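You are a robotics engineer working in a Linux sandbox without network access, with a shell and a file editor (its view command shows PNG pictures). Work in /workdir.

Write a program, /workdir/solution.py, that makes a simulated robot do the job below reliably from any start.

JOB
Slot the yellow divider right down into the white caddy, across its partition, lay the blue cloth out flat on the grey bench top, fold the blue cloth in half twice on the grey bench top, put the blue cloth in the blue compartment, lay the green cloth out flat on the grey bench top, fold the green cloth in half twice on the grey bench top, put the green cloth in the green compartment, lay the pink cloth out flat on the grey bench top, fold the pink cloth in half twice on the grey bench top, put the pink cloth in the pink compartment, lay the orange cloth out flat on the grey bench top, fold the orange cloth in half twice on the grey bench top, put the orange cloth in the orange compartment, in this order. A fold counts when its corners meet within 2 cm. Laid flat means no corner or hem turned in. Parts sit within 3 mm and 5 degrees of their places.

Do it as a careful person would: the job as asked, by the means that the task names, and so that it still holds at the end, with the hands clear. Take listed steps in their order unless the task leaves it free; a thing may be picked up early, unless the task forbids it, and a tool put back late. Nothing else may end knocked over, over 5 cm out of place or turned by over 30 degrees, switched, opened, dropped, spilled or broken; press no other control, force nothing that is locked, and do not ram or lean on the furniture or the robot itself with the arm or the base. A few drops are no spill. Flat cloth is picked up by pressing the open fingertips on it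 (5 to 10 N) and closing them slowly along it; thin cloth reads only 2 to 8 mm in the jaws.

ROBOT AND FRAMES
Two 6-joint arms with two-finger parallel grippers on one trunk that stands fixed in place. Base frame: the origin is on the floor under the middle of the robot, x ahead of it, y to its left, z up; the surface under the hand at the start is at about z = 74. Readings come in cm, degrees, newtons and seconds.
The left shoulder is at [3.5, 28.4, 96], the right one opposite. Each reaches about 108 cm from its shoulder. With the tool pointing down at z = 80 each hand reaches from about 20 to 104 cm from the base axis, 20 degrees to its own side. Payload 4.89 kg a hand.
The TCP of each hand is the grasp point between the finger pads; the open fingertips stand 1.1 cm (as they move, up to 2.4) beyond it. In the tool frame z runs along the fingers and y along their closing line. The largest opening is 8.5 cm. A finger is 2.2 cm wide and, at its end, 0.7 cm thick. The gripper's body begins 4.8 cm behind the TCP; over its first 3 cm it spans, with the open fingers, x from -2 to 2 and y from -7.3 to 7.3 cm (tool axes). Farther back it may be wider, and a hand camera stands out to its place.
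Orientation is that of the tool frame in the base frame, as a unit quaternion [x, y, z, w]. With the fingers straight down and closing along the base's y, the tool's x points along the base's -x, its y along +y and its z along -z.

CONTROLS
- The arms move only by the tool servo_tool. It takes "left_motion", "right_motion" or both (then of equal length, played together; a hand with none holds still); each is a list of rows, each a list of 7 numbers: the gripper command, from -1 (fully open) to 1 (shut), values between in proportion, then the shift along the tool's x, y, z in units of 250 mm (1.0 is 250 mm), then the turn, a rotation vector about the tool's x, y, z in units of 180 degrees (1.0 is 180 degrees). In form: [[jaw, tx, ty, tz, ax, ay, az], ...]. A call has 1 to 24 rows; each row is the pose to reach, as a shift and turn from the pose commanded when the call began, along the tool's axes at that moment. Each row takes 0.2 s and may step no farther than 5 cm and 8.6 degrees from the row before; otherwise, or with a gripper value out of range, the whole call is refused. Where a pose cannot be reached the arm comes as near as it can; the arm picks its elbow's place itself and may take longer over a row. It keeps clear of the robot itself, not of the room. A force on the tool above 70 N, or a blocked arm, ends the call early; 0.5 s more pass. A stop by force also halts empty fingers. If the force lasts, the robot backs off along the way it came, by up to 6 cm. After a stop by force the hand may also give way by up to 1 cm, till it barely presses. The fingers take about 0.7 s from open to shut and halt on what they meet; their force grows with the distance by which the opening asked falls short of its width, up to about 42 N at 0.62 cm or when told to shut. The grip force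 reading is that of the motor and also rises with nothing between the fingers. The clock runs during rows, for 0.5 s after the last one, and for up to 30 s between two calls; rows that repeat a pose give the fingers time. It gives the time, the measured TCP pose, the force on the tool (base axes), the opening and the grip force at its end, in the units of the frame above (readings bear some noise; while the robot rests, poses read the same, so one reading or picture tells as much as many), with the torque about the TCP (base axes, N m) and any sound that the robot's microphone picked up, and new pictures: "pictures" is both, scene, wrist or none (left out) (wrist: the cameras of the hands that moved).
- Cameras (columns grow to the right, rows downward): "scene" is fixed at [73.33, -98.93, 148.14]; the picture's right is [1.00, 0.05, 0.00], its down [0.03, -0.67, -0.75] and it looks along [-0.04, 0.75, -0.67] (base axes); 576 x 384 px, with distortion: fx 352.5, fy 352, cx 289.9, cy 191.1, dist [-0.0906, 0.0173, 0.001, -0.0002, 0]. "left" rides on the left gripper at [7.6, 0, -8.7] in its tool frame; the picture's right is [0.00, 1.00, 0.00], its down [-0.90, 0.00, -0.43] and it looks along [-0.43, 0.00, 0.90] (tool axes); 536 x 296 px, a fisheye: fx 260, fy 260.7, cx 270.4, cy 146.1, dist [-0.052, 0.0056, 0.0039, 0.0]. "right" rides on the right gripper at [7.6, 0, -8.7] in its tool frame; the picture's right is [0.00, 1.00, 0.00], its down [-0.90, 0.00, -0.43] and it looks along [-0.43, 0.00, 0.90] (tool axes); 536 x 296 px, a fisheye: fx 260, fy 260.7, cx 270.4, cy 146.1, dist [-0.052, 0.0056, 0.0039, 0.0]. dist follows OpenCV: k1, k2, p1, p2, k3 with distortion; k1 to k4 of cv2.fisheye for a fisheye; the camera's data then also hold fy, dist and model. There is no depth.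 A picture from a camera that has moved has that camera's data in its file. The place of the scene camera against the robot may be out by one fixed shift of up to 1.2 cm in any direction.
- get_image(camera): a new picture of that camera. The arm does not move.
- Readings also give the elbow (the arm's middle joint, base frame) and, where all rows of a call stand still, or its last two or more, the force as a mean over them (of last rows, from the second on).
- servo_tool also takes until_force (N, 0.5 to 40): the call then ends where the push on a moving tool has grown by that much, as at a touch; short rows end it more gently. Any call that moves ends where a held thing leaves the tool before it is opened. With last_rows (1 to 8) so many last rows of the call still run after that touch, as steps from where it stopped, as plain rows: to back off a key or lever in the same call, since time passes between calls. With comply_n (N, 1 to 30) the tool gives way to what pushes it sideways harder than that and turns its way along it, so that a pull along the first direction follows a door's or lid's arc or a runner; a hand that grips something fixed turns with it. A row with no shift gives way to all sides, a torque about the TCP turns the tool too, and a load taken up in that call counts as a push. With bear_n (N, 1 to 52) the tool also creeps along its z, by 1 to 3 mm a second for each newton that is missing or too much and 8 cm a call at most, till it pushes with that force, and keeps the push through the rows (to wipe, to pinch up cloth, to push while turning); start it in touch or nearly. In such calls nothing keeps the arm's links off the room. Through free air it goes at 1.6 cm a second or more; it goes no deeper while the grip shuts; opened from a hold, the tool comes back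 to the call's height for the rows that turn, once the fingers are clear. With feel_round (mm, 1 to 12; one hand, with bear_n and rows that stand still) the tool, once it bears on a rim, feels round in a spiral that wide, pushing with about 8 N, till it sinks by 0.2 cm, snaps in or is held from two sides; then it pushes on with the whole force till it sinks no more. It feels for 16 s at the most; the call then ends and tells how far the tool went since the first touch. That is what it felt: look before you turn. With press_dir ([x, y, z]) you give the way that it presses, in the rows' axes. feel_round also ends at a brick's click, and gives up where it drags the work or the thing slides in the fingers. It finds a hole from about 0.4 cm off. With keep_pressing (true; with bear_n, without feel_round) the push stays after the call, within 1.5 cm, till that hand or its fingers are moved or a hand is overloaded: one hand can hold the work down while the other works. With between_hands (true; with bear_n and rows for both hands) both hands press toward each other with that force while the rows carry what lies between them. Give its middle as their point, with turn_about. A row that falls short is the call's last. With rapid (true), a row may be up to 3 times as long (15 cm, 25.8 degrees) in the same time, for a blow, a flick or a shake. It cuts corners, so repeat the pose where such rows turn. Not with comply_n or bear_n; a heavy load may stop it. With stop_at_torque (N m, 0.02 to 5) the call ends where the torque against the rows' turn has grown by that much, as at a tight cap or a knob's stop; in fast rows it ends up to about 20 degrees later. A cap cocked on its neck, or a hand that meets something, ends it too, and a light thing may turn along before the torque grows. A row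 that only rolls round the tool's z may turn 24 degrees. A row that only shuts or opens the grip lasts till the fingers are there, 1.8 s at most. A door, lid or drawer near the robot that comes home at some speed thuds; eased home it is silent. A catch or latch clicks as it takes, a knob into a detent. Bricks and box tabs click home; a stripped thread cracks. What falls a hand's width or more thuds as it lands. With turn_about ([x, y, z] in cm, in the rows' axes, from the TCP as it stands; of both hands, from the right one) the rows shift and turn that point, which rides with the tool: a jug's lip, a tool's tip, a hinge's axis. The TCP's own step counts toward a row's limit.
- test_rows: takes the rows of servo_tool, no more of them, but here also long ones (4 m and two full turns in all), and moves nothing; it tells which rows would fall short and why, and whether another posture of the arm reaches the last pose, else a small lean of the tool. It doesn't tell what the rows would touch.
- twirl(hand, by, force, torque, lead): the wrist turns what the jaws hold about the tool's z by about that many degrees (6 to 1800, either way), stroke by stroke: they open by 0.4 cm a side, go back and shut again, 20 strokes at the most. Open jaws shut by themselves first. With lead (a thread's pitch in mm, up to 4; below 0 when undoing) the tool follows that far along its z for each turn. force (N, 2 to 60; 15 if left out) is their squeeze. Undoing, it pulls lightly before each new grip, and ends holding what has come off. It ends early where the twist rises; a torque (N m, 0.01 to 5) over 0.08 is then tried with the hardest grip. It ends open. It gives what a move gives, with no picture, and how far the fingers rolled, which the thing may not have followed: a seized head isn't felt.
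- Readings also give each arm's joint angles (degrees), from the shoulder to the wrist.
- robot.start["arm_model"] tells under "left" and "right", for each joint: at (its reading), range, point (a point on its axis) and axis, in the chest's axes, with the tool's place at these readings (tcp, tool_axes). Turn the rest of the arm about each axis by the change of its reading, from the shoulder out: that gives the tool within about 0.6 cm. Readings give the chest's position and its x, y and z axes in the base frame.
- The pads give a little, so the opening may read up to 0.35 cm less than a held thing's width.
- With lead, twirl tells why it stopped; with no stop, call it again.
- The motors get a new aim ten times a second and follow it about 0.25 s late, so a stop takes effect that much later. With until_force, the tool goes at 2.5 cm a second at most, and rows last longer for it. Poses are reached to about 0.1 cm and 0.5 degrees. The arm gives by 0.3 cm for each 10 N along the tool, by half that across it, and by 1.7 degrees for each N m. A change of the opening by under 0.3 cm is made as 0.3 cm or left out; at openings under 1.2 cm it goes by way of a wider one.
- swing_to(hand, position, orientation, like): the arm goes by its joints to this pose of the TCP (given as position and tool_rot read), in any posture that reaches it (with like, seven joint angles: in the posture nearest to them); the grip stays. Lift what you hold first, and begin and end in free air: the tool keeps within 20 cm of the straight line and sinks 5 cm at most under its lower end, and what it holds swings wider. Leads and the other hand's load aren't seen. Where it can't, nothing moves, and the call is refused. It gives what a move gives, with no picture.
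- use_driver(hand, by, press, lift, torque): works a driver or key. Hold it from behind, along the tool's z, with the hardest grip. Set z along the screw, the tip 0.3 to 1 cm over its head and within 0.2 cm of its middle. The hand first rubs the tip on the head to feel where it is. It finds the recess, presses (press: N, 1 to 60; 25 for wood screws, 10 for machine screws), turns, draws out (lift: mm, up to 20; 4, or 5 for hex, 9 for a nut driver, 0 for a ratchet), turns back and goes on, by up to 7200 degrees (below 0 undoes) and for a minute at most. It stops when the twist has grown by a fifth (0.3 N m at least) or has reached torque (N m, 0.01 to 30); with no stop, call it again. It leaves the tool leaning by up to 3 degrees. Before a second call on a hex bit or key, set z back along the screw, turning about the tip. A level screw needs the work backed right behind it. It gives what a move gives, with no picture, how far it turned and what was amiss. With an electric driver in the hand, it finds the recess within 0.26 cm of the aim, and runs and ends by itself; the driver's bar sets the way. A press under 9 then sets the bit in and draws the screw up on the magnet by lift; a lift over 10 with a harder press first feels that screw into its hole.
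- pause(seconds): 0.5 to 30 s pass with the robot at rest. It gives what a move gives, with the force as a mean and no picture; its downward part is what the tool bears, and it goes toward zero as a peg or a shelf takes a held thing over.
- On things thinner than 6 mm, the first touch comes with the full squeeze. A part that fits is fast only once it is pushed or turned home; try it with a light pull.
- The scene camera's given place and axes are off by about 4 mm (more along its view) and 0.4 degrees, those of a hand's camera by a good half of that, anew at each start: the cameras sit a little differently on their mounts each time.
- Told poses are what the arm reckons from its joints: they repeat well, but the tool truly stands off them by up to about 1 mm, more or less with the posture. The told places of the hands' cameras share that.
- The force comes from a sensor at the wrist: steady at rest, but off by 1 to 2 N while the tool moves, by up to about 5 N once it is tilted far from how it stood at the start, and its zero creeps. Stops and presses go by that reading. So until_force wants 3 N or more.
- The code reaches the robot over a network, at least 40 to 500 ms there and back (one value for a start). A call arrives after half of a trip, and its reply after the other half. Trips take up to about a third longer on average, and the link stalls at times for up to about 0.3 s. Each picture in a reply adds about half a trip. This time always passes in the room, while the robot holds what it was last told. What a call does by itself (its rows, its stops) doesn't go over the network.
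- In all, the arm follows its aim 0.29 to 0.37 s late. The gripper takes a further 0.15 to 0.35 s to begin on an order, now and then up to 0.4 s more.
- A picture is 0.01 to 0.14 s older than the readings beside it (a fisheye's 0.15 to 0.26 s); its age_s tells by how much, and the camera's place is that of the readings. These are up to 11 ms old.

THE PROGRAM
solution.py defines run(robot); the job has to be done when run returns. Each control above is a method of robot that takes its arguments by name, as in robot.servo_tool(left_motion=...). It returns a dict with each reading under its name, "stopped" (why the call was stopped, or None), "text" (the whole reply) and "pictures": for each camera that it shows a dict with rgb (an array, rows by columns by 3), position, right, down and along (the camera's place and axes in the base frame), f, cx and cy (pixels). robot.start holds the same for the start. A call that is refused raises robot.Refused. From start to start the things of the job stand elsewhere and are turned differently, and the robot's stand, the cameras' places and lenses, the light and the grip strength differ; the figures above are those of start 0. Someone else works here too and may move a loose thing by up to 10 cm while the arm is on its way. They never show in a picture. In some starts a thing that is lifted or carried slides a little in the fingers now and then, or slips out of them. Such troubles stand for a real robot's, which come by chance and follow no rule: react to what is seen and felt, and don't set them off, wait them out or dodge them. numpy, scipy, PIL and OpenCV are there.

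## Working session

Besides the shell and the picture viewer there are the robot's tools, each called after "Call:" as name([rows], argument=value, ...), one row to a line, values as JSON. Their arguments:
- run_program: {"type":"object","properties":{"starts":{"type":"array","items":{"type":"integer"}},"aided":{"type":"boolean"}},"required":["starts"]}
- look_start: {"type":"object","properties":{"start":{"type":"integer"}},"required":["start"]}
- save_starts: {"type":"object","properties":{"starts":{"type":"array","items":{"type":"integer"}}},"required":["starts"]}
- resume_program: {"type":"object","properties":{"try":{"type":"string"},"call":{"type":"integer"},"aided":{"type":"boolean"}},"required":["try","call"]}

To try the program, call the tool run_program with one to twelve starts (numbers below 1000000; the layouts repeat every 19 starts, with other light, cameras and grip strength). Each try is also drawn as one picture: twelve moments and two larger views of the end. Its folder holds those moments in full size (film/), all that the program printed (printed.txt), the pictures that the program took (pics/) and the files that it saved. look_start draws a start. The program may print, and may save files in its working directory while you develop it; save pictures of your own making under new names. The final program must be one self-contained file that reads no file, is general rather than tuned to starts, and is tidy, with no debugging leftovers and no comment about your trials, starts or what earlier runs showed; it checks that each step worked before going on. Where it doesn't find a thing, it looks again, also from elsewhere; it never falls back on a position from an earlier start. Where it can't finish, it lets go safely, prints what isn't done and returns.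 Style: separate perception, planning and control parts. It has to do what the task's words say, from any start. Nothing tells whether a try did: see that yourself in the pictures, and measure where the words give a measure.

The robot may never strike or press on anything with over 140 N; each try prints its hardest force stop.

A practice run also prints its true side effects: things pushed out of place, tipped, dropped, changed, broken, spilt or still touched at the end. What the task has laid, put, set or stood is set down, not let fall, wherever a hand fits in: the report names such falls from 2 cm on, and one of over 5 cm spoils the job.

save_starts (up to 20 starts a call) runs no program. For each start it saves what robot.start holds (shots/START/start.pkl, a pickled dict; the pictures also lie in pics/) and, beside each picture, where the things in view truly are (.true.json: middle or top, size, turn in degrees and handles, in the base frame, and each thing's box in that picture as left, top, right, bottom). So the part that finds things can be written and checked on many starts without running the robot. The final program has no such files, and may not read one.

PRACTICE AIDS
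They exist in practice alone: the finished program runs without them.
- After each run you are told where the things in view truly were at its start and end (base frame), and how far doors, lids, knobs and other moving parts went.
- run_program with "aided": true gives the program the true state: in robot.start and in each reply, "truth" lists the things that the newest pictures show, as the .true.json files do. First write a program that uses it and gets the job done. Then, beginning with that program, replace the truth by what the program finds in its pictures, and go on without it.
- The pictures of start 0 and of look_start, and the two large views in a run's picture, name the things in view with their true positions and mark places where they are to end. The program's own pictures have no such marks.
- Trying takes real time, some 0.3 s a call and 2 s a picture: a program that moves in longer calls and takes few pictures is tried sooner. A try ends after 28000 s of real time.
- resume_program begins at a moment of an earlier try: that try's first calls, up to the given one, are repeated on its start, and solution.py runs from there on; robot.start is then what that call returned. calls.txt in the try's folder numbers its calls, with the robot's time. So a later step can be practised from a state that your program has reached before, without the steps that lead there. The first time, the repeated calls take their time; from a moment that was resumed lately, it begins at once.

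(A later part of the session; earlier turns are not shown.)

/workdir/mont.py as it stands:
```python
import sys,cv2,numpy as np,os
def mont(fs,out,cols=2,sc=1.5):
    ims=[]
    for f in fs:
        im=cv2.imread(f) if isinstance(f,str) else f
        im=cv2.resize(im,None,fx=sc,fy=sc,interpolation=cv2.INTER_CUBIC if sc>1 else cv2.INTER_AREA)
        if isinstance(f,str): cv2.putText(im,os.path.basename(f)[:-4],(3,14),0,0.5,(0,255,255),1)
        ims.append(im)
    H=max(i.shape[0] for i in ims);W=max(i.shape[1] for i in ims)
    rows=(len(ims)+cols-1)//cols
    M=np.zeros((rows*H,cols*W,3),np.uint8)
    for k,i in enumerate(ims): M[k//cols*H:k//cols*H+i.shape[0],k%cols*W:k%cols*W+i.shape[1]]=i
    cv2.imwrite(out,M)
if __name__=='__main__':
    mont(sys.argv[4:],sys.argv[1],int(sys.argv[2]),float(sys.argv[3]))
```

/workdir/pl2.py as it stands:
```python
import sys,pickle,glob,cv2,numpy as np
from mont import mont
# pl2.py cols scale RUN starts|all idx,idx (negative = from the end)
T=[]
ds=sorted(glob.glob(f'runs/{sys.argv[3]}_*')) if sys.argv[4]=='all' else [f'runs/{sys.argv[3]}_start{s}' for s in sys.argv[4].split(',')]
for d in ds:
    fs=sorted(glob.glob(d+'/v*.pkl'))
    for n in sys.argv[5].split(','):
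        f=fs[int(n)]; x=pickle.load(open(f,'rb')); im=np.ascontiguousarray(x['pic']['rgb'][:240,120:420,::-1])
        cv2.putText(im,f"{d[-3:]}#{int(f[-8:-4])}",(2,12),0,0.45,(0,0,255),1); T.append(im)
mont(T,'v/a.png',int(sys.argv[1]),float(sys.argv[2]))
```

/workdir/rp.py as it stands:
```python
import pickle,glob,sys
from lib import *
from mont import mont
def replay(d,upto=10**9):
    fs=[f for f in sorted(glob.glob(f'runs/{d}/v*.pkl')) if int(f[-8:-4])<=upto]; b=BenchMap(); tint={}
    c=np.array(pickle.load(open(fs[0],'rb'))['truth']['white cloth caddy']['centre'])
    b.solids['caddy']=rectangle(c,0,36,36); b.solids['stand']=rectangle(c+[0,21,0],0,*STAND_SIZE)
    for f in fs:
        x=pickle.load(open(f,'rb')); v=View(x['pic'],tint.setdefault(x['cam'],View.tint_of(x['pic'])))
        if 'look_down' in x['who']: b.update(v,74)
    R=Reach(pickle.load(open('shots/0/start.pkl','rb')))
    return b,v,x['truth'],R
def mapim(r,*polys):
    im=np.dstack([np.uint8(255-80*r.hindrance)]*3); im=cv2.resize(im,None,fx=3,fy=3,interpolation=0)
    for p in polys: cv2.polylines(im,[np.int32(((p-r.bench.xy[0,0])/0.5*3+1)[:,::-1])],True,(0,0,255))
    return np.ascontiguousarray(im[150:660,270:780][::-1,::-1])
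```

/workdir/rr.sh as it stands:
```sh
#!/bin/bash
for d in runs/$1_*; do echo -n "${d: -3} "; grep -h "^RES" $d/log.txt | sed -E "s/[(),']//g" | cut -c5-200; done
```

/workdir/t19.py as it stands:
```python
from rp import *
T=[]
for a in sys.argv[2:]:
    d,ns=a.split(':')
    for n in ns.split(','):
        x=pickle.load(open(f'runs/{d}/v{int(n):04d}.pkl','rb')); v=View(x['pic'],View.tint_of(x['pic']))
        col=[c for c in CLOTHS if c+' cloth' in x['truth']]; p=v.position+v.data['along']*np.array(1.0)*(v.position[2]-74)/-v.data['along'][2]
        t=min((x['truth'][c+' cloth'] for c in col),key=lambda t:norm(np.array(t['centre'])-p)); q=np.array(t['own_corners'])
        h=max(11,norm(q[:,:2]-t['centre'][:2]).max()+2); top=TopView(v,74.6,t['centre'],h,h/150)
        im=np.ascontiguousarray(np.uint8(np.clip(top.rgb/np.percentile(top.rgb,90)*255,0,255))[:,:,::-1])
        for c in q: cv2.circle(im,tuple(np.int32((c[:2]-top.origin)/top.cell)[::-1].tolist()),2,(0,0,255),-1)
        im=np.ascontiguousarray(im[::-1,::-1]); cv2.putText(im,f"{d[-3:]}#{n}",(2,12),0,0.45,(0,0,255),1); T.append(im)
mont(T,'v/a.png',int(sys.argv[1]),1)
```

Call:
run_program(starts=[209,229,211,212,213,215,216,218,220,222,226,227], aided=true)

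```text
start 209: the program ran to its end; ended at 196 s after 79 calls; force stops 0; side effects: none; picture: runs/039_start209/film.png
truly, at the start (base frame, cm): yellow divider middle [64.0, -21.0, 77.2], turned -90.0 degrees; blue cloth middle [54.8, 20.2, 75.8], its own corners [[59.8, 21.9, 74.1], [52.1, 24.3, 74.1], [45.1, 11.2, 74.3], [65.0, 14.9, 74.1]], 36% lying open; grey bench top top [70.0, -12.7, 74.0], turned -90.0 degrees; blue compartment top [55.6, -33.6, 74.4], turned -90.0 degrees; green cloth middle [74.4, 30.7, 75.7], its own corners [[78.0, 31.1, 74.1], [74.8, 24.8, 74.1], [80.7, 28.3, 77.3], [77.4, 41.4, 74.1]], 24% lying open; green compartment top [55.6, -50.4, 74.4], turned -90.0 degrees; pink cloth middle [86.8, 13.5, 75.4], its own corners [[82.6, 21.9, 74.1], [83.2, 12.2, 74.1], [92.4, 2.2, 74.1], [97.4, 11.3, 74.5]], 29% lying open; pink compartment top [72.4, -33.6, 74.4], turned -90.0 degrees; orange cloth middle [86.2, -12.5, 75.5], its own corners [[84.2, -3.5, 74.1], [90.4, -11.4, 74.1], [91.0, -22.7, 74.5], [74.4, -9.6, 74.1]], 38% lying open; orange compartment top [72.4, -50.4, 74.4], turned -90.0 degrees; white cloth caddy middle [64.0, -42.0, 76.0], turned -90.0 degrees; divider stand middle [64.0, -21.0, 75.1], turned -90.0 degrees
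truly, at the end (base frame, cm): yellow divider middle [64.0, -21.0, 77.2], turned -90.0 degrees; blue cloth middle [55.1, -33.4, 75.0], its own corners [[50.0, -39.9, 75.5], [49.9, -37.7, 74.5], [49.2, -39.4, 74.5], [49.5, -39.9, 75.8]], 26% lying open; grey bench top top [70.0, -12.7, 74.0], turned -90.0 degrees; blue compartment top [55.6, -33.6, 74.4], turned -90.0 degrees; green cloth middle [74.4, 30.7, 75.7], its own corners [[78.0, 31.1, 74.1], [74.8, 24.8, 74.1], [80.7, 28.3, 77.3], [77.4, 41.4, 74.1]], 24% lying open; green compartment top [55.6, -50.4, 74.4], turned -90.0 degrees; pink cloth middle [86.8, 13.5, 75.3], its own corners [[82.6, 21.9, 74.1], [83.2, 12.2, 74.1], [92.4, 2.2, 74.1], [97.4, 11.3, 74.5]], 29% lying open; pink compartment top [72.4, -33.6, 74.4], turned -90.0 degrees; orange cloth middle [86.2, -12.5, 75.5], its own corners [[84.2, -3.5, 74.1], [90.4, -11.4, 74.1], [91.0, -22.7, 74.5], [74.4, -9.6, 74.1]], 38% lying open; orange compartment top [72.4, -50.4, 74.4], turned -90.0 degrees; divider stand middle [64.0, -21.0, 75.1], turned -90.0 degrees; white cloth caddy middle [64.0, -42.0, 76.0], turned -90.0 degrees

start 229: the program ran to its end; ended at 260 s after 102 calls; force stops 0; side effects: cloth blue is still touched; picture: runs/039_start229/film.png
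truly, at the start (base frame, cm): yellow divider middle [64.0, -16.0, 77.2], turned -90.0 degrees; blue cloth middle [54.8, 25.2, 75.8], its own corners [[59.8, 26.9, 74.1], [52.1, 29.3, 74.1], [45.1, 16.2, 74.3], [65.0, 19.9, 74.1]], 36% lying open; grey bench top top [70.0, -7.7, 74.0], turned -90.0 degrees; blue compartment top [55.6, -28.6, 74.4], turned -90.0 degrees; green cloth middle [74.2, 36.4, 75.7], its own corners [[77.2, 35.9, 74.1], [71.4, 27.7, 76.2], [79.7, 33.1, 78.0], [76.8, 47.6, 74.1]], 25% lying open; green compartment top [55.6, -45.4, 74.4], turned -90.0 degrees; pink cloth middle [90.0, 17.8, 75.4], its own corners [[85.2, 23.8, 74.1], [84.4, 16.0, 74.1], [97.6, 8.1, 74.1], [98.3, 11.3, 74.2]], 26% lying open; pink compartment top [72.4, -28.6, 74.4], turned -90.0 degrees; orange cloth middle [86.2, -7.5, 75.5], its own corners [[84.2, 1.5, 74.1], [90.4, -6.4, 74.1], [91.0, -17.7, 74.5], [74.4, -4.6, 74.1]], 38% lying open; orange compartment top [72.4, -45.4, 74.4], turned -90.0 degrees; divider stand middle [64.0, -16.0, 75.1], turned -90.0 degrees; white cloth caddy middle [64.0, -37.0, 76.0], turned -90.0 degrees
truly, at the end (base frame, cm): yellow divider middle [64.0, -16.0, 77.2], turned -90.0 degrees; blue cloth middle [53.1, 6.2, 74.6], its own corners [[46.5, 8.2, 75.6], [45.3, 9.8, 74.3], [45.3, 10.0, 74.4], [45.3, 8.9, 75.6]], 26% lying open; grey bench top top [70.0, -7.7, 74.0], turned -90.0 degrees; blue compartment top [55.6, -28.6, 74.4], turned -90.0 degrees; green cloth middle [74.2, 36.4, 75.7], its own corners [[77.2, 35.9, 74.1], [71.4, 27.7, 76.2], [79.7, 33.1, 78.0], [76.8, 47.6, 74.1]], 25% lying open; green compartment top [55.6, -45.4, 74.4], turned -90.0 degrees; pink cloth middle [90.0, 17.8, 75.4], its own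 corners [[85.2, 23.8, 74.1], [84.4, 16.0, 74.1], [97.6, 8.1, 74.1], [98.3, 11.3, 74.2]], 26% lying open; pink compartment top [72.4, -28.6, 74.4], turned -90.0 degrees; orange cloth middle [86.2, -7.5, 75.5], its own corners [[84.2, 1.5, 74.1], [90.4, -6.4, 74.1], [91.0, -17.7, 74.5], [74.4, -4.6, 74.1]], 38% lying open; orange compartment top [72.4, -45.4, 74.4], turned -90.0 degrees; divider stand middle [64.0, -16.0, 75.1], turned -90.0 degrees; white cloth caddy middle [64.0, -37.0, 76.0], turned -90.0 degrees

start 211: the program ran to its end; ended at 190 s after 78 calls; force stops 0; side effects: none; picture: runs/039_start211/film.png
truly, at the start (base frame, cm): yellow divider middle [59.0, -21.0, 77.2], turned -90.0 degrees; blue cloth middle [49.8, 20.2, 75.8], its own corners [[54.8, 21.9, 74.1], [47.1, 24.3, 74.1], [40.1, 11.2, 74.3], [60.0, 14.9, 74.1]], 36% lying open; grey bench top top [65.0, -12.7, 74.0], turned -90.0 degrees; blue compartment top [50.6, -33.6, 74.4], turned -90.0 degrees; green cloth middle [69.5, 30.8, 75.8], its own corners [[71.9, 30.5, 74.1], [69.9, 24.2, 74.3], [74.8, 31.1, 78.0], [73.6, 40.7, 74.1]], 22% lying open; green compartment top [50.6, -50.4, 74.4], turned -90.0 degrees; pink cloth middle [82.7, 11.2, 75.4], its own corners [[78.9, 18.0, 74.1], [79.5, 10.2, 74.1], [89.2, -0.3, 74.1], [80.2, 9.1, 75.0]], 22% lying open; pink compartment top [67.4, -33.6, 74.4], turned -90.0 degrees; orange cloth middle [81.2, -12.5, 75.5], its own corners [[79.2, -3.5, 74.1], [85.4, -11.4, 74.1], [86.0, -22.7, 74.5], [69.4, -9.6, 74.1]], 38% lying open; orange compartment top [67.4, -50.4, 74.4], turned -90.0 degrees; divider stand middle [59.0, -21.0, 75.1], turned -90.0 degrees; white cloth caddy middle [59.0, -42.0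, 76.0], turned -90.0 degrees
truly, at the end (base frame, cm): yellow divider middle [59.0, -21.0, 77.2], turned -90.0 degrees; blue cloth middle [49.7, -33.9, 75.1], its own corners [[44.8, -39.4, 75.5], [43.1, -36.6, 74.8], [43.4, -40.1, 74.5], [43.4, -39.6, 75.8]], 26% lying open; grey bench top top [65.0, -12.7, 74.0], turned -90.0 degrees; blue compartment top [50.6, -33.6, 74.4], turned -90.0 degrees; green cloth middle [69.5, 30.8, 75.8], its own corners [[71.9, 30.5, 74.1], [69.9, 24.2, 74.3], [74.8, 31.1, 78.0], [73.6, 40.7, 74.1]], 22% lying open; green compartment top [50.6, -50.4, 74.4], turned -90.0 degrees; pink cloth middle [82.7, 11.2, 75.4], its own corners [[78.9, 18.0, 74.1], [79.5, 10.2, 74.1], [89.2, -0.3, 74.1], [80.3, 9.1, 75.0]], 22% lying open; pink compartment top [67.4, -33.6, 74.4], turned -90.0 degrees; orange cloth middle [81.2, -12.5, 75.5], its own corners [[79.2, -3.5, 74.1], [85.4, -11.4, 74.1], [86.0, -22.7, 74.5], [69.4, -9.6, 74.1]], 38% lying open; orange compartment top [67.4, -50.4, 74.4], turned -90.0 degrees; divider stand middle [59.0, -21.0, 75.1], turned -90.0 degrees; white cloth caddy middle [59.0, -42.0, 76.0], turned -90.0 degrees

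start 212: the program ran to its end; ended at 222 s after 89 calls; force stops 0; side effects: none; picture: runs/039_start212/film.png
truly, at the start (base frame, cm): yellow divider middle [49.0, -21.0, 77.2], turned -90.0 degrees; blue cloth middle [39.7, 20.2, 75.8], its own corners [[44.8, 21.9, 74.1], [37.1, 24.3, 74.1], [30.1, 11.2, 74.3], [50.0, 14.9, 74.1]], 36% lying open; grey bench top top [55.0, -12.7, 74.0], turned -90.0 degrees; blue compartment top [40.6, -33.6, 74.4], turned -90.0 degrees; green cloth middle [60.5, 28.4, 75.6], its own corners [[64.4, 20.8, 74.1], [68.2, 32.6, 75.7], [51.0, 37.6, 74.1], [49.9, 19.9, 76.7]], 46% lying open; green compartment top [40.6, -50.4, 74.4], turned -90.0 degrees; pink cloth middle [67.0, 11.4, 75.5], its own corners [[63.3, 19.5, 74.1], [63.6, 12.1, 74.1], [72.3, -0.1, 74.1], [75.3, 4.7, 74.8]], 24% lying open; pink compartment top [57.4, -33.6, 74.4], turned -90.0 degrees; orange cloth middle [71.2, -12.5, 75.5], its own corners [[69.2, -3.4, 74.1], [75.4, -11.4, 74.1], [76.0, -22.7, 74.5], [59.4, -9.6, 74.1]], 38% lying open; orange compartment top [57.4, -50.4, 74.4], turned -90.0 degrees; white cloth caddy middle [49.0, -42.0, 76.0], turned -90.0 degrees; divider stand middle [49.0, -21.0, 75.1], turned -90.0 degrees
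truly, at the end (base frame, cm): yellow divider middle [49.0, -21.0, 77.2], turned -90.0 degrees; blue cloth middle [41.0, -33.4, 75.0], its own corners [[38.6, -39.2, 75.7], [33.6, -38.7, 75.5], [34.7, -40.4, 75.2], [36.5, -39.5, 75.6]], 28% lying open; grey bench top top [55.0, -12.7, 74.0], turned -90.0 degrees; blue compartment top [40.6, -33.6, 74.4], turned -90.0 degrees; green cloth middle [60.5, 28.4, 75.6], its own corners [[64.4, 20.8, 74.1], [68.2, 32.6, 75.7], [51.0, 37.6, 74.1], [49.9, 19.8, 76.7]], 47% lying open; green compartment top [40.6, -50.4, 74.4], turned -90.0 degrees; pink cloth middle [67.0, 11.3, 75.3], its own corners [[63.3, 19.5, 74.1], [63.6, 12.1, 74.1], [72.2, -0.1, 74.1], [74.6, 3.6, 75.0]], 24% lying open; pink compartment top [57.4, -33.6, 74.4], turned -90.0 degrees; orange cloth middle [71.2, -12.5, 75.5], its own corners [[69.2, -3.3, 74.1], [75.4, -11.4, 74.1], [76.0, -22.7, 74.5], [59.4, -9.6, 74.1]], 38% lying open; orange compartment top [57.4, -50.4, 74.4], turned -90.0 degrees; white cloth caddy middle [49.0, -42.0, 76.0], turned -90.0 degrees; divider stand middle [49.0, -21.0, 75.1], turned -90.0 degrees

start 213: the program ran to its end; ended at 198 s after 89 calls; force stops 0; side effects: none; picture: runs/039_start213/film.png
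truly, at the start (base frame, cm): yellow divider middle [54.0, -21.0, 77.2], turned -90.0 degrees; blue cloth middle [44.7, 20.2, 75.8], its own corners [[49.8, 21.9, 74.1], [42.1, 24.3, 74.1], [35.1, 11.2, 74.3], [55.0, 14.9, 74.1]], 36% lying open; grey bench top top [60.0, -12.7, 74.0], turned -90.0 degrees; blue compartment top [45.6, -33.6, 74.4], turned -90.0 degrees; green cloth middle [64.0, 30.7, 75.8], its own corners [[67.1, 31.2, 74.1], [64.9, 24.2, 74.1], [69.5, 27.5, 77.5], [69.0, 39.3, 74.1]], 23% lying open; green compartment top [45.6, -50.4, 74.4], turned -90.0 degrees; pink cloth middle [78.2, 12.8, 75.4], its own corners [[73.9, 19.5, 74.1], [71.7, 11.4, 74.1], [84.6, 2.1, 74.1], [87.1, 7.4, 74.5]], 29% lying open; pink compartment top [62.4, -33.6, 74.4], turned -90.0 degrees; orange cloth middle [76.2, -12.5, 75.5], its own corners [[74.2, -3.4, 74.1], [80.4, -11.4, 74.1], [81.0, -22.7, 74.5], [64.4, -9.6, 74.1]], 38% lying open; orange compartment top [62.4, -50.4, 74.4], turned -90.0 degrees; white cloth caddy middle [54.0, -42.0, 76.0], turned -90.0 degrees; divider stand middle [54.0, -21.0, 75.1], turned -90.0 degrees
truly, at the end (base frame, cm): yellow divider middle [54.0, -21.0, 77.2], turned -90.0 degrees; blue cloth middle [44.6, -33.7, 75.0], its own corners [[41.0, -40.3, 75.8], [37.5, -38.1, 75.8], [38.3, -39.9, 75.0], [39.7, -40.6, 75.7]], 27% lying open; grey bench top top [60.0, -12.7, 74.0], turned -90.0 degrees; blue compartment top [45.6, -33.6, 74.4], turned -90.0 degrees; green cloth middle [64.0, 30.7, 75.8], its own corners [[67.1, 31.2, 74.1], [64.9, 24.2, 74.1], [69.5, 27.5, 77.5], [69.0, 39.3, 74.1]], 23% lying open; green compartment top [45.6, -50.4, 74.4], turned -90.0 degrees; pink cloth middle [78.3, 12.8, 75.3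], its own corners [[73.9, 19.5, 74.1], [71.6, 11.5, 74.1], [84.6, 2.1, 74.1], [87.2, 7.4, 74.5]], 29% lying open; pink compartment top [62.4, -33.6, 74.4], turned -90.0 degrees; orange cloth middle [76.2, -12.5, 75.5], its own corners [[74.2, -3.4, 74.1], [80.4, -11.4, 74.1], [81.0, -22.7, 74.5], [64.4, -9.6, 74.1]], 38% lying open; orange compartment top [62.4, -50.4, 74.4], turned -90.0 degrees; divider stand middle [54.0, -21.0, 75.1], turned -90.0 degrees; white cloth caddy middle [54.0, -42.0, 76.0], turned -90.0 degrees

start 215: the program ran to its end; ended at 189 s after 80 calls; force stops 0; side effects: none; picture: runs/039_start215/film.png
truly, at the start (base frame, cm): yellow divider middle [64.0, -11.0, 77.2], turned -90.0 degrees; blue cloth middle [54.8, 30.2, 75.8], its own corners [[59.8, 31.9, 74.1], [52.1, 34.3, 74.1], [45.1, 21.2, 74.3], [65.0, 24.9, 74.1]], 36% lying open; grey bench top top [70.0, -2.7, 74.0], turned -90.0 degrees; blue compartment top [55.6, -23.6, 74.4], turned -90.0 degrees; green cloth middle [74.6, 41.8, 75.8], its own corners [[77.4, 41.0, 74.1], [74.8, 34.7, 75.9], [80.1, 39.5, 77.0], [76.5, 53.4, 74.1]], 23% lying open; green compartment top [55.6, -40.4, 74.4], turned -90.0 degrees; pink cloth middle [87.3, 23.2, 75.5], its own corners [[83.5, 29.7, 74.1], [82.3, 21.4, 74.1], [92.1, 11.0, 74.1], [97.1, 23.5, 74.5]], 30% lying open; pink compartment top [72.4, -23.6, 74.4], turned -90.0 degrees; orange cloth middle [86.2, -2.5, 75.5], its own corners [[84.2, 6.5, 74.1], [90.4, -1.4, 74.1], [91.0, -12.7, 74.5], [74.4, 0.4, 74.1]], 38% lying open; orange compartment top [72.4, -40.4, 74.4], turned -90.0 degrees; divider stand middle [64.0, -11.0, 75.1], turned -90.0 degrees; white cloth caddy middle [64.0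, -32.0, 76.0], turned -90.0 degrees
truly, at the end (base frame, cm): yellow divider middle [64.0, -11.0, 77.2], turned -90.0 degrees; blue cloth middle [54.1, -23.9, 75.1], its own corners [[49.8, -29.8, 76.7], [47.9, -29.6, 75.0], [49.1, -31.0, 74.5], [48.5, -29.1, 75.8]], 25% lying open; grey bench top top [70.0, -2.7, 74.0], turned -90.0 degrees; blue compartment top [55.6, -23.6, 74.4], turned -90.0 degrees; green cloth middle [74.6, 41.8, 75.8], its own corners [[77.4, 41.0, 74.1], [74.8, 34.7, 75.9], [80.1, 39.5, 77.0], [76.5, 53.4, 74.1]], 23% lying open; green compartment top [55.6, -40.4, 74.4], turned -90.0 degrees; pink cloth middle [87.3, 23.2, 75.5], its own corners [[83.5, 29.7, 74.1], [82.3, 21.4, 74.1], [92.1, 11.0, 74.1], [97.1, 23.5, 74.5]], 30% lying open; pink compartment top [72.4, -23.6, 74.4], turned -90.0 degrees; orange cloth middle [86.2, -2.5, 75.5], its own corners [[84.2, 6.5, 74.1], [90.4, -1.4, 74.1], [91.0, -12.7, 74.5], [74.4, 0.4, 74.1]], 38% lying open; orange compartment top [72.4, -40.4, 74.4], turned -90.0 degrees; divider stand middle [64.0, -11.0, 75.1], turned -90.0 degrees; white cloth caddy middle [64.0, -32.0, 76.0], turned -90.0 degrees

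start 216: the program ran to its end; ended at 195 s after 89 calls; force stops 0; side effects: none; picture: runs/039_start216/film.png
truly, at the start (base frame, cm): yellow divider middle [69.0, -21.0, 77.2], turned -90.0 degrees; blue cloth middle [59.8, 20.2, 75.8], its own corners [[64.8, 21.9, 74.1], [57.1, 24.3, 74.1], [50.1, 11.2, 74.3], [70.0, 14.9, 74.1]], 36% lying open; grey bench top top [75.0, -12.7, 74.0], turned -90.0 degrees; blue compartment top [60.6, -33.6, 74.4], turned -90.0 degrees; green cloth middle [78.9, 31.6, 75.9], its own corners [[82.5, 31.7, 74.1], [79.4, 25.6, 77.6], [84.2, 27.3, 76.5], [82.5, 41.9, 74.1]], 23% lying open; green compartment top [60.6, -50.4, 74.4], turned -90.0 degrees; pink cloth middle [89.5, 9.6, 75.3], its own corners [[85.5, 15.8, 74.3], [85.7, 7.3, 74.1], [94.9, -1.4, 74.1], [100.4, 7.4, 74.3]], 29% lying open; pink compartment top [77.4, -33.6, 74.4], turned -90.0 degrees; orange cloth middle [91.2, -12.5, 75.5], its own corners [[89.2, -3.5, 74.1], [95.4, -11.4, 74.1], [96.0, -22.7, 74.5], [79.4, -9.6, 74.1]], 38% lying open; orange compartment top [77.4, -50.4, 74.4], turned -90.0 degrees; white cloth caddy middle [69.0, -42.0, 76.0], turned -90.0 degrees; divider stand middle [69.0, -21.0, 75.1], turned -90.0 degrees
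truly, at the end (base frame, cm): yellow divider middle [69.0, -21.0, 77.2], turned -90.0 degrees; blue cloth middle [60.2, -33.5, 75.0], its own corners [[54.2, -39.1, 75.7], [54.6, -39.0, 74.5], [54.5, -40.0, 74.5], [54.2, -39.2, 75.6]], 26% lying open; grey bench top top [75.0, -12.7, 74.0], turned -90.0 degrees; blue compartment top [60.6, -33.6, 74.4], turned -90.0 degrees; green cloth middle [78.9, 31.6, 75.9], its own corners [[82.5, 31.7, 74.1], [79.4, 25.6, 77.6], [84.2, 27.3, 76.5], [82.5, 41.9, 74.1]], 23% lying open; green compartment top [60.6, -50.4, 74.4], turned -90.0 degrees; pink cloth middle [89.5, 9.6, 75.3], its own corners [[85.5, 15.8, 74.3], [85.7, 7.3, 74.1], [94.9, -1.4, 74.1], [100.4, 7.4, 74.3]], 29% lying open; pink compartment top [77.4, -33.6, 74.4], turned -90.0 degrees; orange cloth middle [91.2, -12.5, 75.5], its own corners [[89.2, -3.4, 74.1], [95.4, -11.4, 74.1], [96.0, -22.7, 74.5], [79.4, -9.6, 74.1]], 38% lying open; orange compartment top [77.4, -50.4, 74.4], turned -90.0 degrees; divider stand middle [69.0, -21.0, 75.1], turned -90.0 degrees; white cloth caddy middle [69.0, -42.0, 76.0], turned -90.0 degrees

start 218: the program ran to its end; ended at 186 s after 82 calls; force stops 0; side effects: none; picture: runs/039_start218/film.png
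truly, at the start (base frame, cm): yellow divider middle [54.0, -16.0, 77.2], turned -90.0 degrees; blue cloth middle [44.8, 25.2, 75.8], its own corners [[49.8, 26.9, 74.1], [42.1, 29.3, 74.1], [35.1, 16.2, 74.3], [55.0, 19.9, 74.1]], 36% lying open; grey bench top top [60.0, -7.7, 74.0], turned -90.0 degrees; blue compartment top [45.6, -28.6, 74.4], turned -90.0 degrees; green cloth middle [63.8, 36.5, 75.6], its own corners [[67.5, 36.3, 74.1], [65.3, 29.6, 74.3], [69.4, 35.0, 77.9], [67.6, 46.0, 74.1]], 23% lying open; green compartment top [45.6, -45.4, 74.4], turned -90.0 degrees; pink cloth middle [76.7, 16.8, 75.6], its own corners [[73.0, 23.8, 74.1], [71.7, 15.9, 74.1], [82.7, 5.8, 74.1], [85.5, 11.7, 75.4]], 24% lying open; pink compartment top [62.4, -28.6, 74.4], turned -90.0 degrees; orange cloth middle [76.2, -7.5, 75.5], its own corners [[74.2, 1.5, 74.1], [80.4, -6.4, 74.1], [81.0, -17.7, 74.5], [64.4, -4.6, 74.1]], 38% lying open; orange compartment top [62.4, -45.4, 74.4], turned -90.0 degrees; white cloth caddy middle [54.0, -37.0, 76.0], turned -90.0 degrees; divider stand middle [54.0, -16.0, 75.1], turned -90.0 degrees
truly, at the end (base frame, cm): yellow divider middle [54.0, -16.0, 77.2], turned -90.0 degrees; blue cloth middle [45.1, -28.5, 75.1], its own corners [[39.4, -34.6, 75.5], [39.6, -33.6, 74.6], [39.9, -34.9, 74.7], [39.7, -35.4, 75.4]], 25% lying open; grey bench top top [60.0, -7.7, 74.0], turned -90.0 degrees; blue compartment top [45.6, -28.6, 74.4], turned -90.0 degrees; green cloth middle [63.8, 36.5, 75.6], its own corners [[67.5, 36.3, 74.1], [65.3, 29.6, 74.3], [69.4, 35.0, 77.9], [67.6, 46.0, 74.1]], 23% lying open; green compartment top [45.6, -45.4, 74.4], turned -90.0 degrees; pink cloth middle [76.7, 16.9, 75.5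], its own corners [[73.0, 23.8, 74.1], [71.7, 16.0, 74.1], [82.7, 5.8, 74.1], [85.5, 11.7, 75.4]], 24% lying open; pink compartment top [62.4, -28.6, 74.4], turned -90.0 degrees; orange cloth middle [76.2, -7.5, 75.5], its own corners [[74.2, 1.5, 74.1], [80.4, -6.4, 74.1], [81.0, -17.7, 74.5], [64.4, -4.6, 74.1]], 38% lying open; orange compartment top [62.4, -45.4, 74.4], turned -90.0 degrees; divider stand middle [54.0, -16.0, 75.1], turned -90.0 degrees; white cloth caddy middle [54.0, -37.0, 76.0], turned -90.0 degrees

start 220: the program ran to its end; ended at 189 s after 82 calls; force stops 0; side effects: none; picture: runs/039_start220/film.png
truly, at the start (base frame, cm): yellow divider middle [64.0, -26.0, 77.2], turned -90.0 degrees; blue cloth middle [54.7, 15.2, 75.8], its own corners [[59.8, 16.9, 74.1], [52.1, 19.4, 74.1], [45.1, 6.2, 74.3], [65.0, 9.9, 74.1]], 36% lying open; grey bench top top [70.0, -17.7, 74.0], turned -90.0 degrees; blue compartment top [55.6, -38.6, 74.4], turned -90.0 degrees; green cloth middle [74.5, 26.7, 75.8], its own corners [[77.3, 26.2, 74.1], [75.3, 19.3, 74.4], [79.8, 23.8, 78.0], [75.1, 38.8, 74.1]], 23% lying open; green compartment top [55.6, -55.4, 74.4], turned -90.0 degrees; pink cloth middle [85.3, 7.6, 75.2], its own corners [[81.3, 14.0, 74.1], [80.4, 6.9, 74.1], [90.2, -4.0, 74.1], [94.1, 2.7, 75.3]], 25% lying open; pink compartment top [72.4, -38.6, 74.4], turned -90.0 degrees; orange cloth middle [86.2, -17.5, 75.5], its own corners [[84.2, -8.4, 74.1], [90.4, -16.4, 74.1], [91.0, -27.7, 74.5], [74.4, -14.6, 74.1]], 38% lying open; orange compartment top [72.4, -55.4, 74.4], turned -90.0 degrees; divider stand middle [64.0, -26.0, 75.1], turned -90.0 degrees; white cloth caddy middle [64.0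, -47.0, 76.0], turned -90.0 degrees
truly, at the end (base frame, cm): yellow divider middle [64.0, -26.0, 77.2], turned -90.0 degrees; blue cloth middle [54.6, -38.5, 75.0], its own corners [[49.1, -44.9, 75.6], [49.3, -44.6, 74.5], [49.6, -45.0, 74.5], [49.4, -45.3, 74.6]], 25% lying open; grey bench top top [70.0, -17.7, 74.0], turned -90.0 degrees; blue compartment top [55.6, -38.6, 74.4], turned -90.0 degrees; green cloth middle [74.5, 26.7, 75.8], its own corners [[77.3, 26.2, 74.1], [75.4, 19.3, 74.4], [79.8, 23.8, 78.0], [75.1, 38.8, 74.1]], 23% lying open; green compartment top [55.6, -55.4, 74.4], turned -90.0 degrees; pink cloth middle [85.3, 7.6, 75.2], its own corners [[81.3, 14.0, 74.1], [80.1, 7.1, 74.1], [90.2, -4.0, 74.1], [93.9, 2.3, 75.5]], 25% lying open; pink compartment top [72.4, -38.6, 74.4], turned -90.0 degrees; orange cloth middle [86.2, -17.5, 75.5], its own corners [[84.2, -8.4, 74.1], [90.4, -16.4, 74.1], [91.0, -27.7, 74.5], [74.4, -14.6, 74.1]], 38% lying open; orange compartment top [72.4, -55.4, 74.4], turned -90.0 degrees; divider stand middle [64.0, -26.0, 75.1], turned -90.0 degrees; white cloth caddy middle [64.0, -47.0, 76.0], turned -90.0 degrees

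start 222: the program ran to its end; ended at 224 s after 86 calls; force stops 0; side effects: none; picture: runs/039_start222/film.png
truly, at the start (base frame, cm): yellow divider middle [69.0, -16.0, 77.2], turned -90.0 degrees; blue cloth middle [59.7, 25.2, 75.8], its own corners [[64.8, 26.9, 74.1], [57.1, 29.4, 74.1], [50.1, 16.2, 74.3], [70.0, 19.9, 74.1]], 36% lying open; grey bench top top [75.0, -7.7, 74.0], turned -90.0 degrees; blue compartment top [60.6, -28.6, 74.4], turned -90.0 degrees; green cloth middle [78.7, 36.3, 75.7], its own corners [[82.2, 36.0, 74.1], [80.5, 29.7, 74.4], [83.6, 34.7, 79.4], [82.6, 47.0, 74.1]], 27% lying open; green compartment top [60.6, -45.4, 74.4], turned -90.0 degrees; pink cloth middle [92.3, 18.5, 75.3], its own corners [[86.2, 22.8, 74.3], [85.2, 16.6, 74.1], [100.9, 10.0, 74.1], [101.8, 12.9, 74.2]], 27% lying open; pink compartment top [77.4, -28.6, 74.4], turned -90.0 degrees; orange cloth middle [91.2, -7.5, 75.5], its own corners [[89.2, 1.6, 74.1], [95.4, -6.4, 74.1], [96.0, -17.7, 74.5], [79.4, -4.6, 74.1]], 38% lying open; orange compartment top [77.4, -45.4, 74.4], turned -90.0 degrees; white cloth caddy middle [69.0, -37.0, 76.0], turned -90.0 degrees; divider stand middle [69.0, -16.0, 75.1], turned -90.0 degrees
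truly, at the end (base frame, cm): yellow divider middle [69.0, -16.0, 77.2], turned -90.0 degrees; blue cloth middle [60.5, -28.5, 75.0], its own corners [[54.3, -22.6, 74.5], [54.3, -23.9, 75.1], [54.7, -22.3, 74.9], [54.2, -22.8, 74.6]], 25% lying open; grey bench top top [75.0, -7.7, 74.0], turned -90.0 degrees; blue compartment top [60.6, -28.6, 74.4], turned -90.0 degrees; green cloth middle [78.7, 36.3, 75.7], its own corners [[82.2, 36.0, 74.1], [80.5, 29.7, 74.4], [83.6, 34.7, 79.4], [82.6, 47.0, 74.1]], 27% lying open; green compartment top [60.6, -45.4, 74.4], turned -90.0 degrees; pink cloth middle [92.3, 18.5, 75.3], its own corners [[86.2, 22.8, 74.3], [85.2, 16.6, 74.1], [100.9, 10.0, 74.1], [101.8, 12.9, 74.2]], 27% lying open; pink compartment top [77.4, -28.6, 74.4], turned -90.0 degrees; orange cloth middle [91.2, -7.5, 75.5], its own corners [[89.2, 1.6, 74.1], [95.4, -6.4, 74.1], [96.0, -17.7, 74.5], [79.4, -4.6, 74.1]], 38% lying open; orange compartment top [77.4, -45.4, 74.4], turned -90.0 degrees; white cloth caddy middle [69.0, -37.0, 76.0], turned -90.0 degrees; divider stand middle [69.0, -16.0, 75.1], turned -90.0 degrees

start 226: the program ran to its end; ended at 211 s after 89 calls; force stops 0; side effects: none; picture: runs/039_start226/film.png
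truly, at the start (base frame, cm): yellow divider middle [54.0, -26.0, 77.2], turned -90.0 degrees; blue cloth middle [44.8, 15.2, 75.8], its own corners [[49.8, 16.9, 74.1], [42.1, 19.3, 74.1], [35.1, 6.2, 74.3], [55.0, 9.9, 74.1]], 36% lying open; grey bench top top [60.0, -17.7, 74.0], turned -90.0 degrees; blue compartment top [45.6, -38.6, 74.4], turned -90.0 degrees; green cloth middle [70.9, 23.4, 75.6], its own corners [[75.9, 22.5, 74.1], [68.7, 16.3, 74.1], [75.5, 20.4, 76.1], [79.1, 30.3, 74.1]], 25% lying open; green compartment top [45.6, -55.4, 74.4], turned -90.0 degrees; pink cloth middle [74.9, 4.0, 75.2], its own corners [[70.5, 10.0, 74.2], [66.8, 4.4, 74.1], [80.3, -7.6, 74.3], [82.1, -4.0, 74.2]], 28% lying open; pink compartment top [62.4, -38.6, 74.4], turned -90.0 degrees; orange cloth middle [76.2, -17.5, 75.5], its own corners [[74.2, -8.5, 74.1], [80.4, -16.4, 74.1], [81.0, -27.7, 74.5], [64.4, -14.6, 74.1]], 38% lying open; orange compartment top [62.4, -55.4, 74.4], turned -90.0 degrees; white cloth caddy middle [54.0, -47.0, 76.0], turned -90.0 degrees; divider stand middle [54.0, -26.0, 75.1], turned -90.0 degrees
truly, at the end (base frame, cm): yellow divider middle [54.0, -26.0, 77.2], turned -90.0 degrees; blue cloth middle [45.4, -38.9, 74.9], its own corners [[39.6, -44.1, 75.6], [39.6, -45.0, 74.8], [39.9, -45.6, 74.8], [40.1, -45.3, 75.2]], 26% lying open; grey bench top top [60.0, -17.7, 74.0], turned -90.0 degrees; blue compartment top [45.6, -38.6, 74.4], turned -90.0 degrees; green cloth middle [70.9, 23.4, 75.6], its own corners [[75.9, 22.4, 74.1], [68.8, 16.3, 74.1], [75.4, 20.4, 76.2], [79.1, 30.3, 74.1]], 25% lying open; green compartment top [45.6, -55.4, 74.4], turned -90.0 degrees; pink cloth middle [74.9, 4.0, 75.1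], its own corners [[70.5, 10.0, 74.2], [66.8, 4.4, 74.1], [80.3, -7.6, 74.3], [82.1, -4.0, 74.2]], 28% lying open; pink compartment top [62.4, -38.6, 74.4], turned -90.0 degrees; orange cloth middle [76.2, -17.5, 75.5], its own corners [[74.2, -8.5, 74.1], [80.4, -16.4, 74.1], [81.0, -27.7, 74.5], [64.4, -14.6, 74.1]], 38% lying open; orange compartment top [62.4, -55.4, 74.4], turned -90.0 degrees; white cloth caddy middle [54.0, -47.0, 76.0], turned -90.0 degrees; divider stand middle [54.0, -26.0, 75.1], turned -90.0 degrees

start 227: the program ran to its end; ended at 193 s after 81 calls; force stops 0; side effects: none; picture: runs/039_start227/film.png
truly, at the start (base frame, cm): yellow divider middle [69.0, -31.0, 77.2], turned -90.0 degrees; blue cloth middle [59.8, 10.2, 75.8], its own corners [[64.8, 11.9, 74.1], [57.1, 14.4, 74.1], [50.1, 1.2, 74.3], [70.0, 4.9, 74.1]], 36% lying open; grey bench top top [75.0, -22.7, 74.0], turned -90.0 degrees; blue compartment top [60.6, -43.6, 74.4], turned -90.0 degrees; green cloth middle [78.9, 21.3, 75.7], its own corners [[82.6, 21.0, 74.1], [79.7, 14.3, 74.1], [84.7, 22.3, 79.0], [82.0, 32.5, 74.1]], 26% lying open; green compartment top [60.6, -60.4, 74.4], turned -90.0 degrees; pink cloth middle [90.8, 3.2, 75.5], its own corners [[84.7, 9.0, 74.5], [80.3, 3.9, 74.1], [98.4, -5.8, 74.1], [101.1, 4.2, 74.3]], 35% lying open; pink compartment top [77.4, -43.6, 74.4], turned -90.0 degrees; orange cloth middle [91.2, -22.5, 75.5], its own corners [[89.2, -13.4, 74.1], [95.4, -21.4, 74.1], [96.0, -32.7, 74.5], [79.5, -19.6, 74.1]], 38% lying open; orange compartment top [77.4, -60.4, 74.4], turned -90.0 degrees; divider stand middle [69.0, -31.0, 75.1], turned -90.0 degrees; white cloth caddy middle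 [69.0, -52.0, 76.0], turned -90.0 degrees
truly, at the end (base frame, cm): yellow divider middle [69.0, -31.0, 77.2], turned -90.0 degrees; blue cloth middle [60.3, -43.7, 75.0], its own corners [[54.3, -37.6, 74.5], [54.4, -39.5, 76.6], [54.5, -37.8, 75.7], [54.6, -37.2, 75.0]], 24% lying open; grey bench top top [75.0, -22.7, 74.0], turned -90.0 degrees; blue compartment top [60.6, -43.6, 74.4], turned -90.0 degrees; green cloth middle [78.9, 21.3, 75.7], its own corners [[82.6, 21.0, 74.1], [79.7, 14.3, 74.1], [84.7, 22.3, 79.0], [82.0, 32.5, 74.1]], 26% lying open; green compartment top [60.6, -60.4, 74.4], turned -90.0 degrees; pink cloth middle [90.8, 3.2, 75.4], its own corners [[84.7, 9.0, 74.6], [80.0, 4.5, 74.1], [98.4, -5.8, 74.1], [101.1, 4.2, 74.3]], 35% lying open; pink compartment top [77.4, -43.6, 74.4], turned -90.0 degrees; orange cloth middle [91.2, -22.5, 75.5], its own corners [[89.2, -13.4, 74.1], [95.4, -21.4, 74.1], [96.0, -32.7, 74.5], [79.5, -19.6, 74.1]], 38% lying open; orange compartment top [77.4, -60.4, 74.4], turned -90.0 degrees; white cloth caddy middle [69.0, -52.0, 76.0], turned -90.0 degrees; divider stand middle [69.0, -31.0, 75.1], turned -90.0 degrees
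```

```bash
cd /workdir && ./rr.sh 039
```

```text
209 F 56 0.32/0.35 M 0.8 1.8 [-0.1 0.6 0.1][-0.1 0.4 0.4] z[1.9 1.6 0.2 0.1] E-0.4 top 2.0
    d 61 M 0.6 1.1 [-0.4 0.1 0.1][0.3 0.4 0.4] z[1.1 1.1 0.2 0.1] E-0.4 top 1.8
    5.2 [1.04] 0.93 0 M 2.6 2.9  2.8 M 2.2 2.6 [2.2 2.1 1.6][0.2 0.7 0.9] z[1.5 1.8 0.5 0.5] 2.3 E-0.1 [-0.5 0.1]
211 F 55 0.41/0.41 M 1.2 2.0 [-1.1 -0.0 -0.2][0.4 0.1 0.2] z[1.8 1.8 0.3 0.2] E-0.0 top 1.8
    d 60 M 0.8 1.5 [-0.8 -0.2 -0.1][-0.2 0.1 0.2] z[1.2 1.7 0.3 0.2] E-0.5 top 1.9
    5.2 [1.12] 0.48 0 M 3.8 3.8  3.3 M 3.5 3.5 [2.8 3.0 3.5][-1.7 -0.3 -0.3] z[1.5 1.8 0.5 0.8] 2.5 E-0.8 [-1.0 -0.4]
212 F 55 0.88/0.44 M 1.7 1.9 [-0.7 -0.2 0.2][-1.1 -0.5 0.3] z[1.8 1.5 1.0 0.7] E-0.1 top 1.8
    d 60 M 1.8 1.8 [-0.6 0.1 0.3][-1.2 -0.6 0.3] z[1.1 1.1 0.8 0.5] E-0.1 top 1.7
    6.0 [0.55 0.88] 0.84 0 M 3.5 3.5  2.9 M 5.0 5.0 [0.2 0.6 1.6][-5.0 -2.9 -1.2] z[1.7 1.6 1.2 1.5] 2.7 E1.3 [0.5 0.2]
213 F 55 0.43/0.43 M 1.1 1.7 [0.9 1.0 0.4][-0.3 -0.2 0.2] z[1.7 1.6 0.6 0.3] E-0.3 top 1.8
    d 60 M 1.0 1.6 [0.4 1.0 0.4][-0.3 -0.1 0.2] z[1.6 1.5 0.5 0.3] E-0.3 top 1.9
    5.2 [0.52 0.88] 0.84 -0 M 3.4 3.4  2.8 M 4.1 4.1 [2.3 2.5 1.8][-3.5 -2.1 -0.8] z[1.8 1.7 1.0 1.8] 2.6 E2.1 [-1.0 -0.2]
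215 F 57 0.32/0.56 M 0.9 1.8 [-0.5 0.2 0.1][0.7 0.6 0.4] z[1.7 1.7 0.2 0.1] E-0.3 top 2.1
    d 62 M 1.2 2.0 [-0.6 0.4 0.1][1.0 0.7 0.3] z[1.7 1.5 0.2 0.1] E-0.3 top 2.1
    6.0 [0.64] 0.48 -0 M 2.1 2.5  3.9 M 2.0 2.6 [0.3 -0.5 1.4][-1.9 -0.6 -1.2] z[2.7 1.8 0.5 1.0] 3.3 E0.8 [-1.5 -0.1]
216 F 55 0.43/0.49 M 1.8 2.3 [-1.3 -1.2 0.4][0.7 0.1 0.1] z[1.8 1.5 0.3 0.1] E0.2 top 1.8
    d 60 M 1.0 1.7 [-0.6 0.0 0.2][0.9 0.4 0.5] z[1.4 1.1 0.3 0.1] E-0.3 top 1.5
    5.2 [0.52 0.72] 0.68 -0 M 1.4 1.7  2.3 M 1.0 1.5 [0.0 0.1 0.9][0.4 0.4 0.3] z[1.7 1.6 0.5 0.5] 2.1 E-0.6 [-0.3 -0.0]
218 F 59 0.36/0.40 M 1.5 2.0 [-0.4 1.1 0.1][0.6 0.5 0.3] z[2.1 1.4 0.3 0.2] E0.2 top 2.1
    d 64 M 1.5 1.7 [0.0 1.3 0.2][0.8 0.7 0.3] z[1.0 1.0 0.2 0.1] E0.0 top 1.9
    6.0 [0.76] 0.72 -0 M 1.9 2.0  4.1 M 1.8 2.0 [1.0 1.8 1.3][0.3 0.1 -0.2] z[1.5 1.4 0.7 0.6] 2.4 E-0.5 [-0.6 0.1]
220 F 59 0.32/0.44 M 1.6 2.2 [-0.0 1.4 0.4][1.0 0.3 0.4] z[1.7 0.2 0.2 0.1] E0.0 top 1.9
    d 64 M 1.6 1.8 [-0.2 0.8 0.2][1.6 0.7 0.2] z[0.9 0.1 0.2 0.1] E0.6 top 1.9
    5.2 [0.97] 0.44 0 M 0.7 1.3  2.6 M 0.7 1.2 [0.3 0.7 0.4][0.2 -0.1 -0.3] z[1.6 0.6 0.5 0.5] 2.3 E-0.6 [-1.1 0.2]
222 F 63 0.40/0.36 M 2.1 2.1 [-1.2 0.8 -0.1][-0.8 -0.7 0.3] z[0.8 0.6 0.2 0.1] E0.0 top 1.9
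    d 68 M 1.6 1.6 [-0.8 0.7 -0.1][-0.0 -0.5 0.2] z[0.7 0.5 0.2 0.1] E0.2 top 1.7
    6.0 [0.59] 0.52 -0 M 1.7 1.8  4.8 M 1.6 1.7 [-1.3 0.3 -0.2][0.0 -0.4 0.1] z[1.1 0.9 0.6 0.5] 2.4 E-1.0 [-0.1 -0.1]
226 F 65 0.37/0.41 M 1.3 2.1 [-1.1 -0.1 0.1][0.7 0.1 0.6] z[1.7 0.9 0.3 0.1] E-0.3 top 1.8
    d 70 M 1.3 1.6 [-1.1 0.1 0.1][0.6 0.1 0.5] z[1.0 0.8 0.2 0.1] E0.0 top 1.5
    5.2 [0.96] 0.78 0 M 1.5 1.7  3.3 M 1.5 1.7 [-0.9 0.3 0.6][-0.0 -0.5 -0.3] z[1.6 1.2 0.8 0.8] 2.4 E-0.2 [-0.2 -0.2]
227 F 58 0.36/0.21 M 2.5 2.9 [-2.5 -1.7 -0.5][0.7 0.7 0.2] z[1.4 2.0 0.7 0.1] E0.4 top 2.0
    d 63 M 3.1 3.8 [-3.1 -1.1 -0.5][0.1 0.7 0.2] z[2.4 1.2 0.5 0.1] E0.1 top 2.4
    6.0 [0.61] 0.48 -0 M 2.4 2.9  3.3 M 2.3 2.8 [-1.9 -0.2 0.4][-0.3 -0.2 -0.3] z[2.6 1.7 1.0 0.5] 2.6 E-0.9 [-0.5 -0.1]
229 F 62 0.39/0.57 M 1.5 2.3 [-1.5 -0.1 -0.4][0.0 0.0 0.0] z[1.8 1.7 0.3 0.1] E-0.4 top 1.8
    d 67 M 1.0 1.4 [-0.9 0.1 -0.2][-0.0 -0.0 0.2] z[1.1 1.5 0.2 0.1] E-0.4 top 1.5
 line 1825 in take_up     raise Trouble"its lower half would not come up" <run_path>.Trouble: its lower half would not come up 
```

```bash
cd /workdir; python3 pl2.py 6 0.85 039 209,211,212,213,215,216,218,220,222,226,227 -3; cp v/a.png v/b.png; python3 t19.py 5 039_start227:45,58,63 039_start220:59,64
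```

```text
(no output)
```

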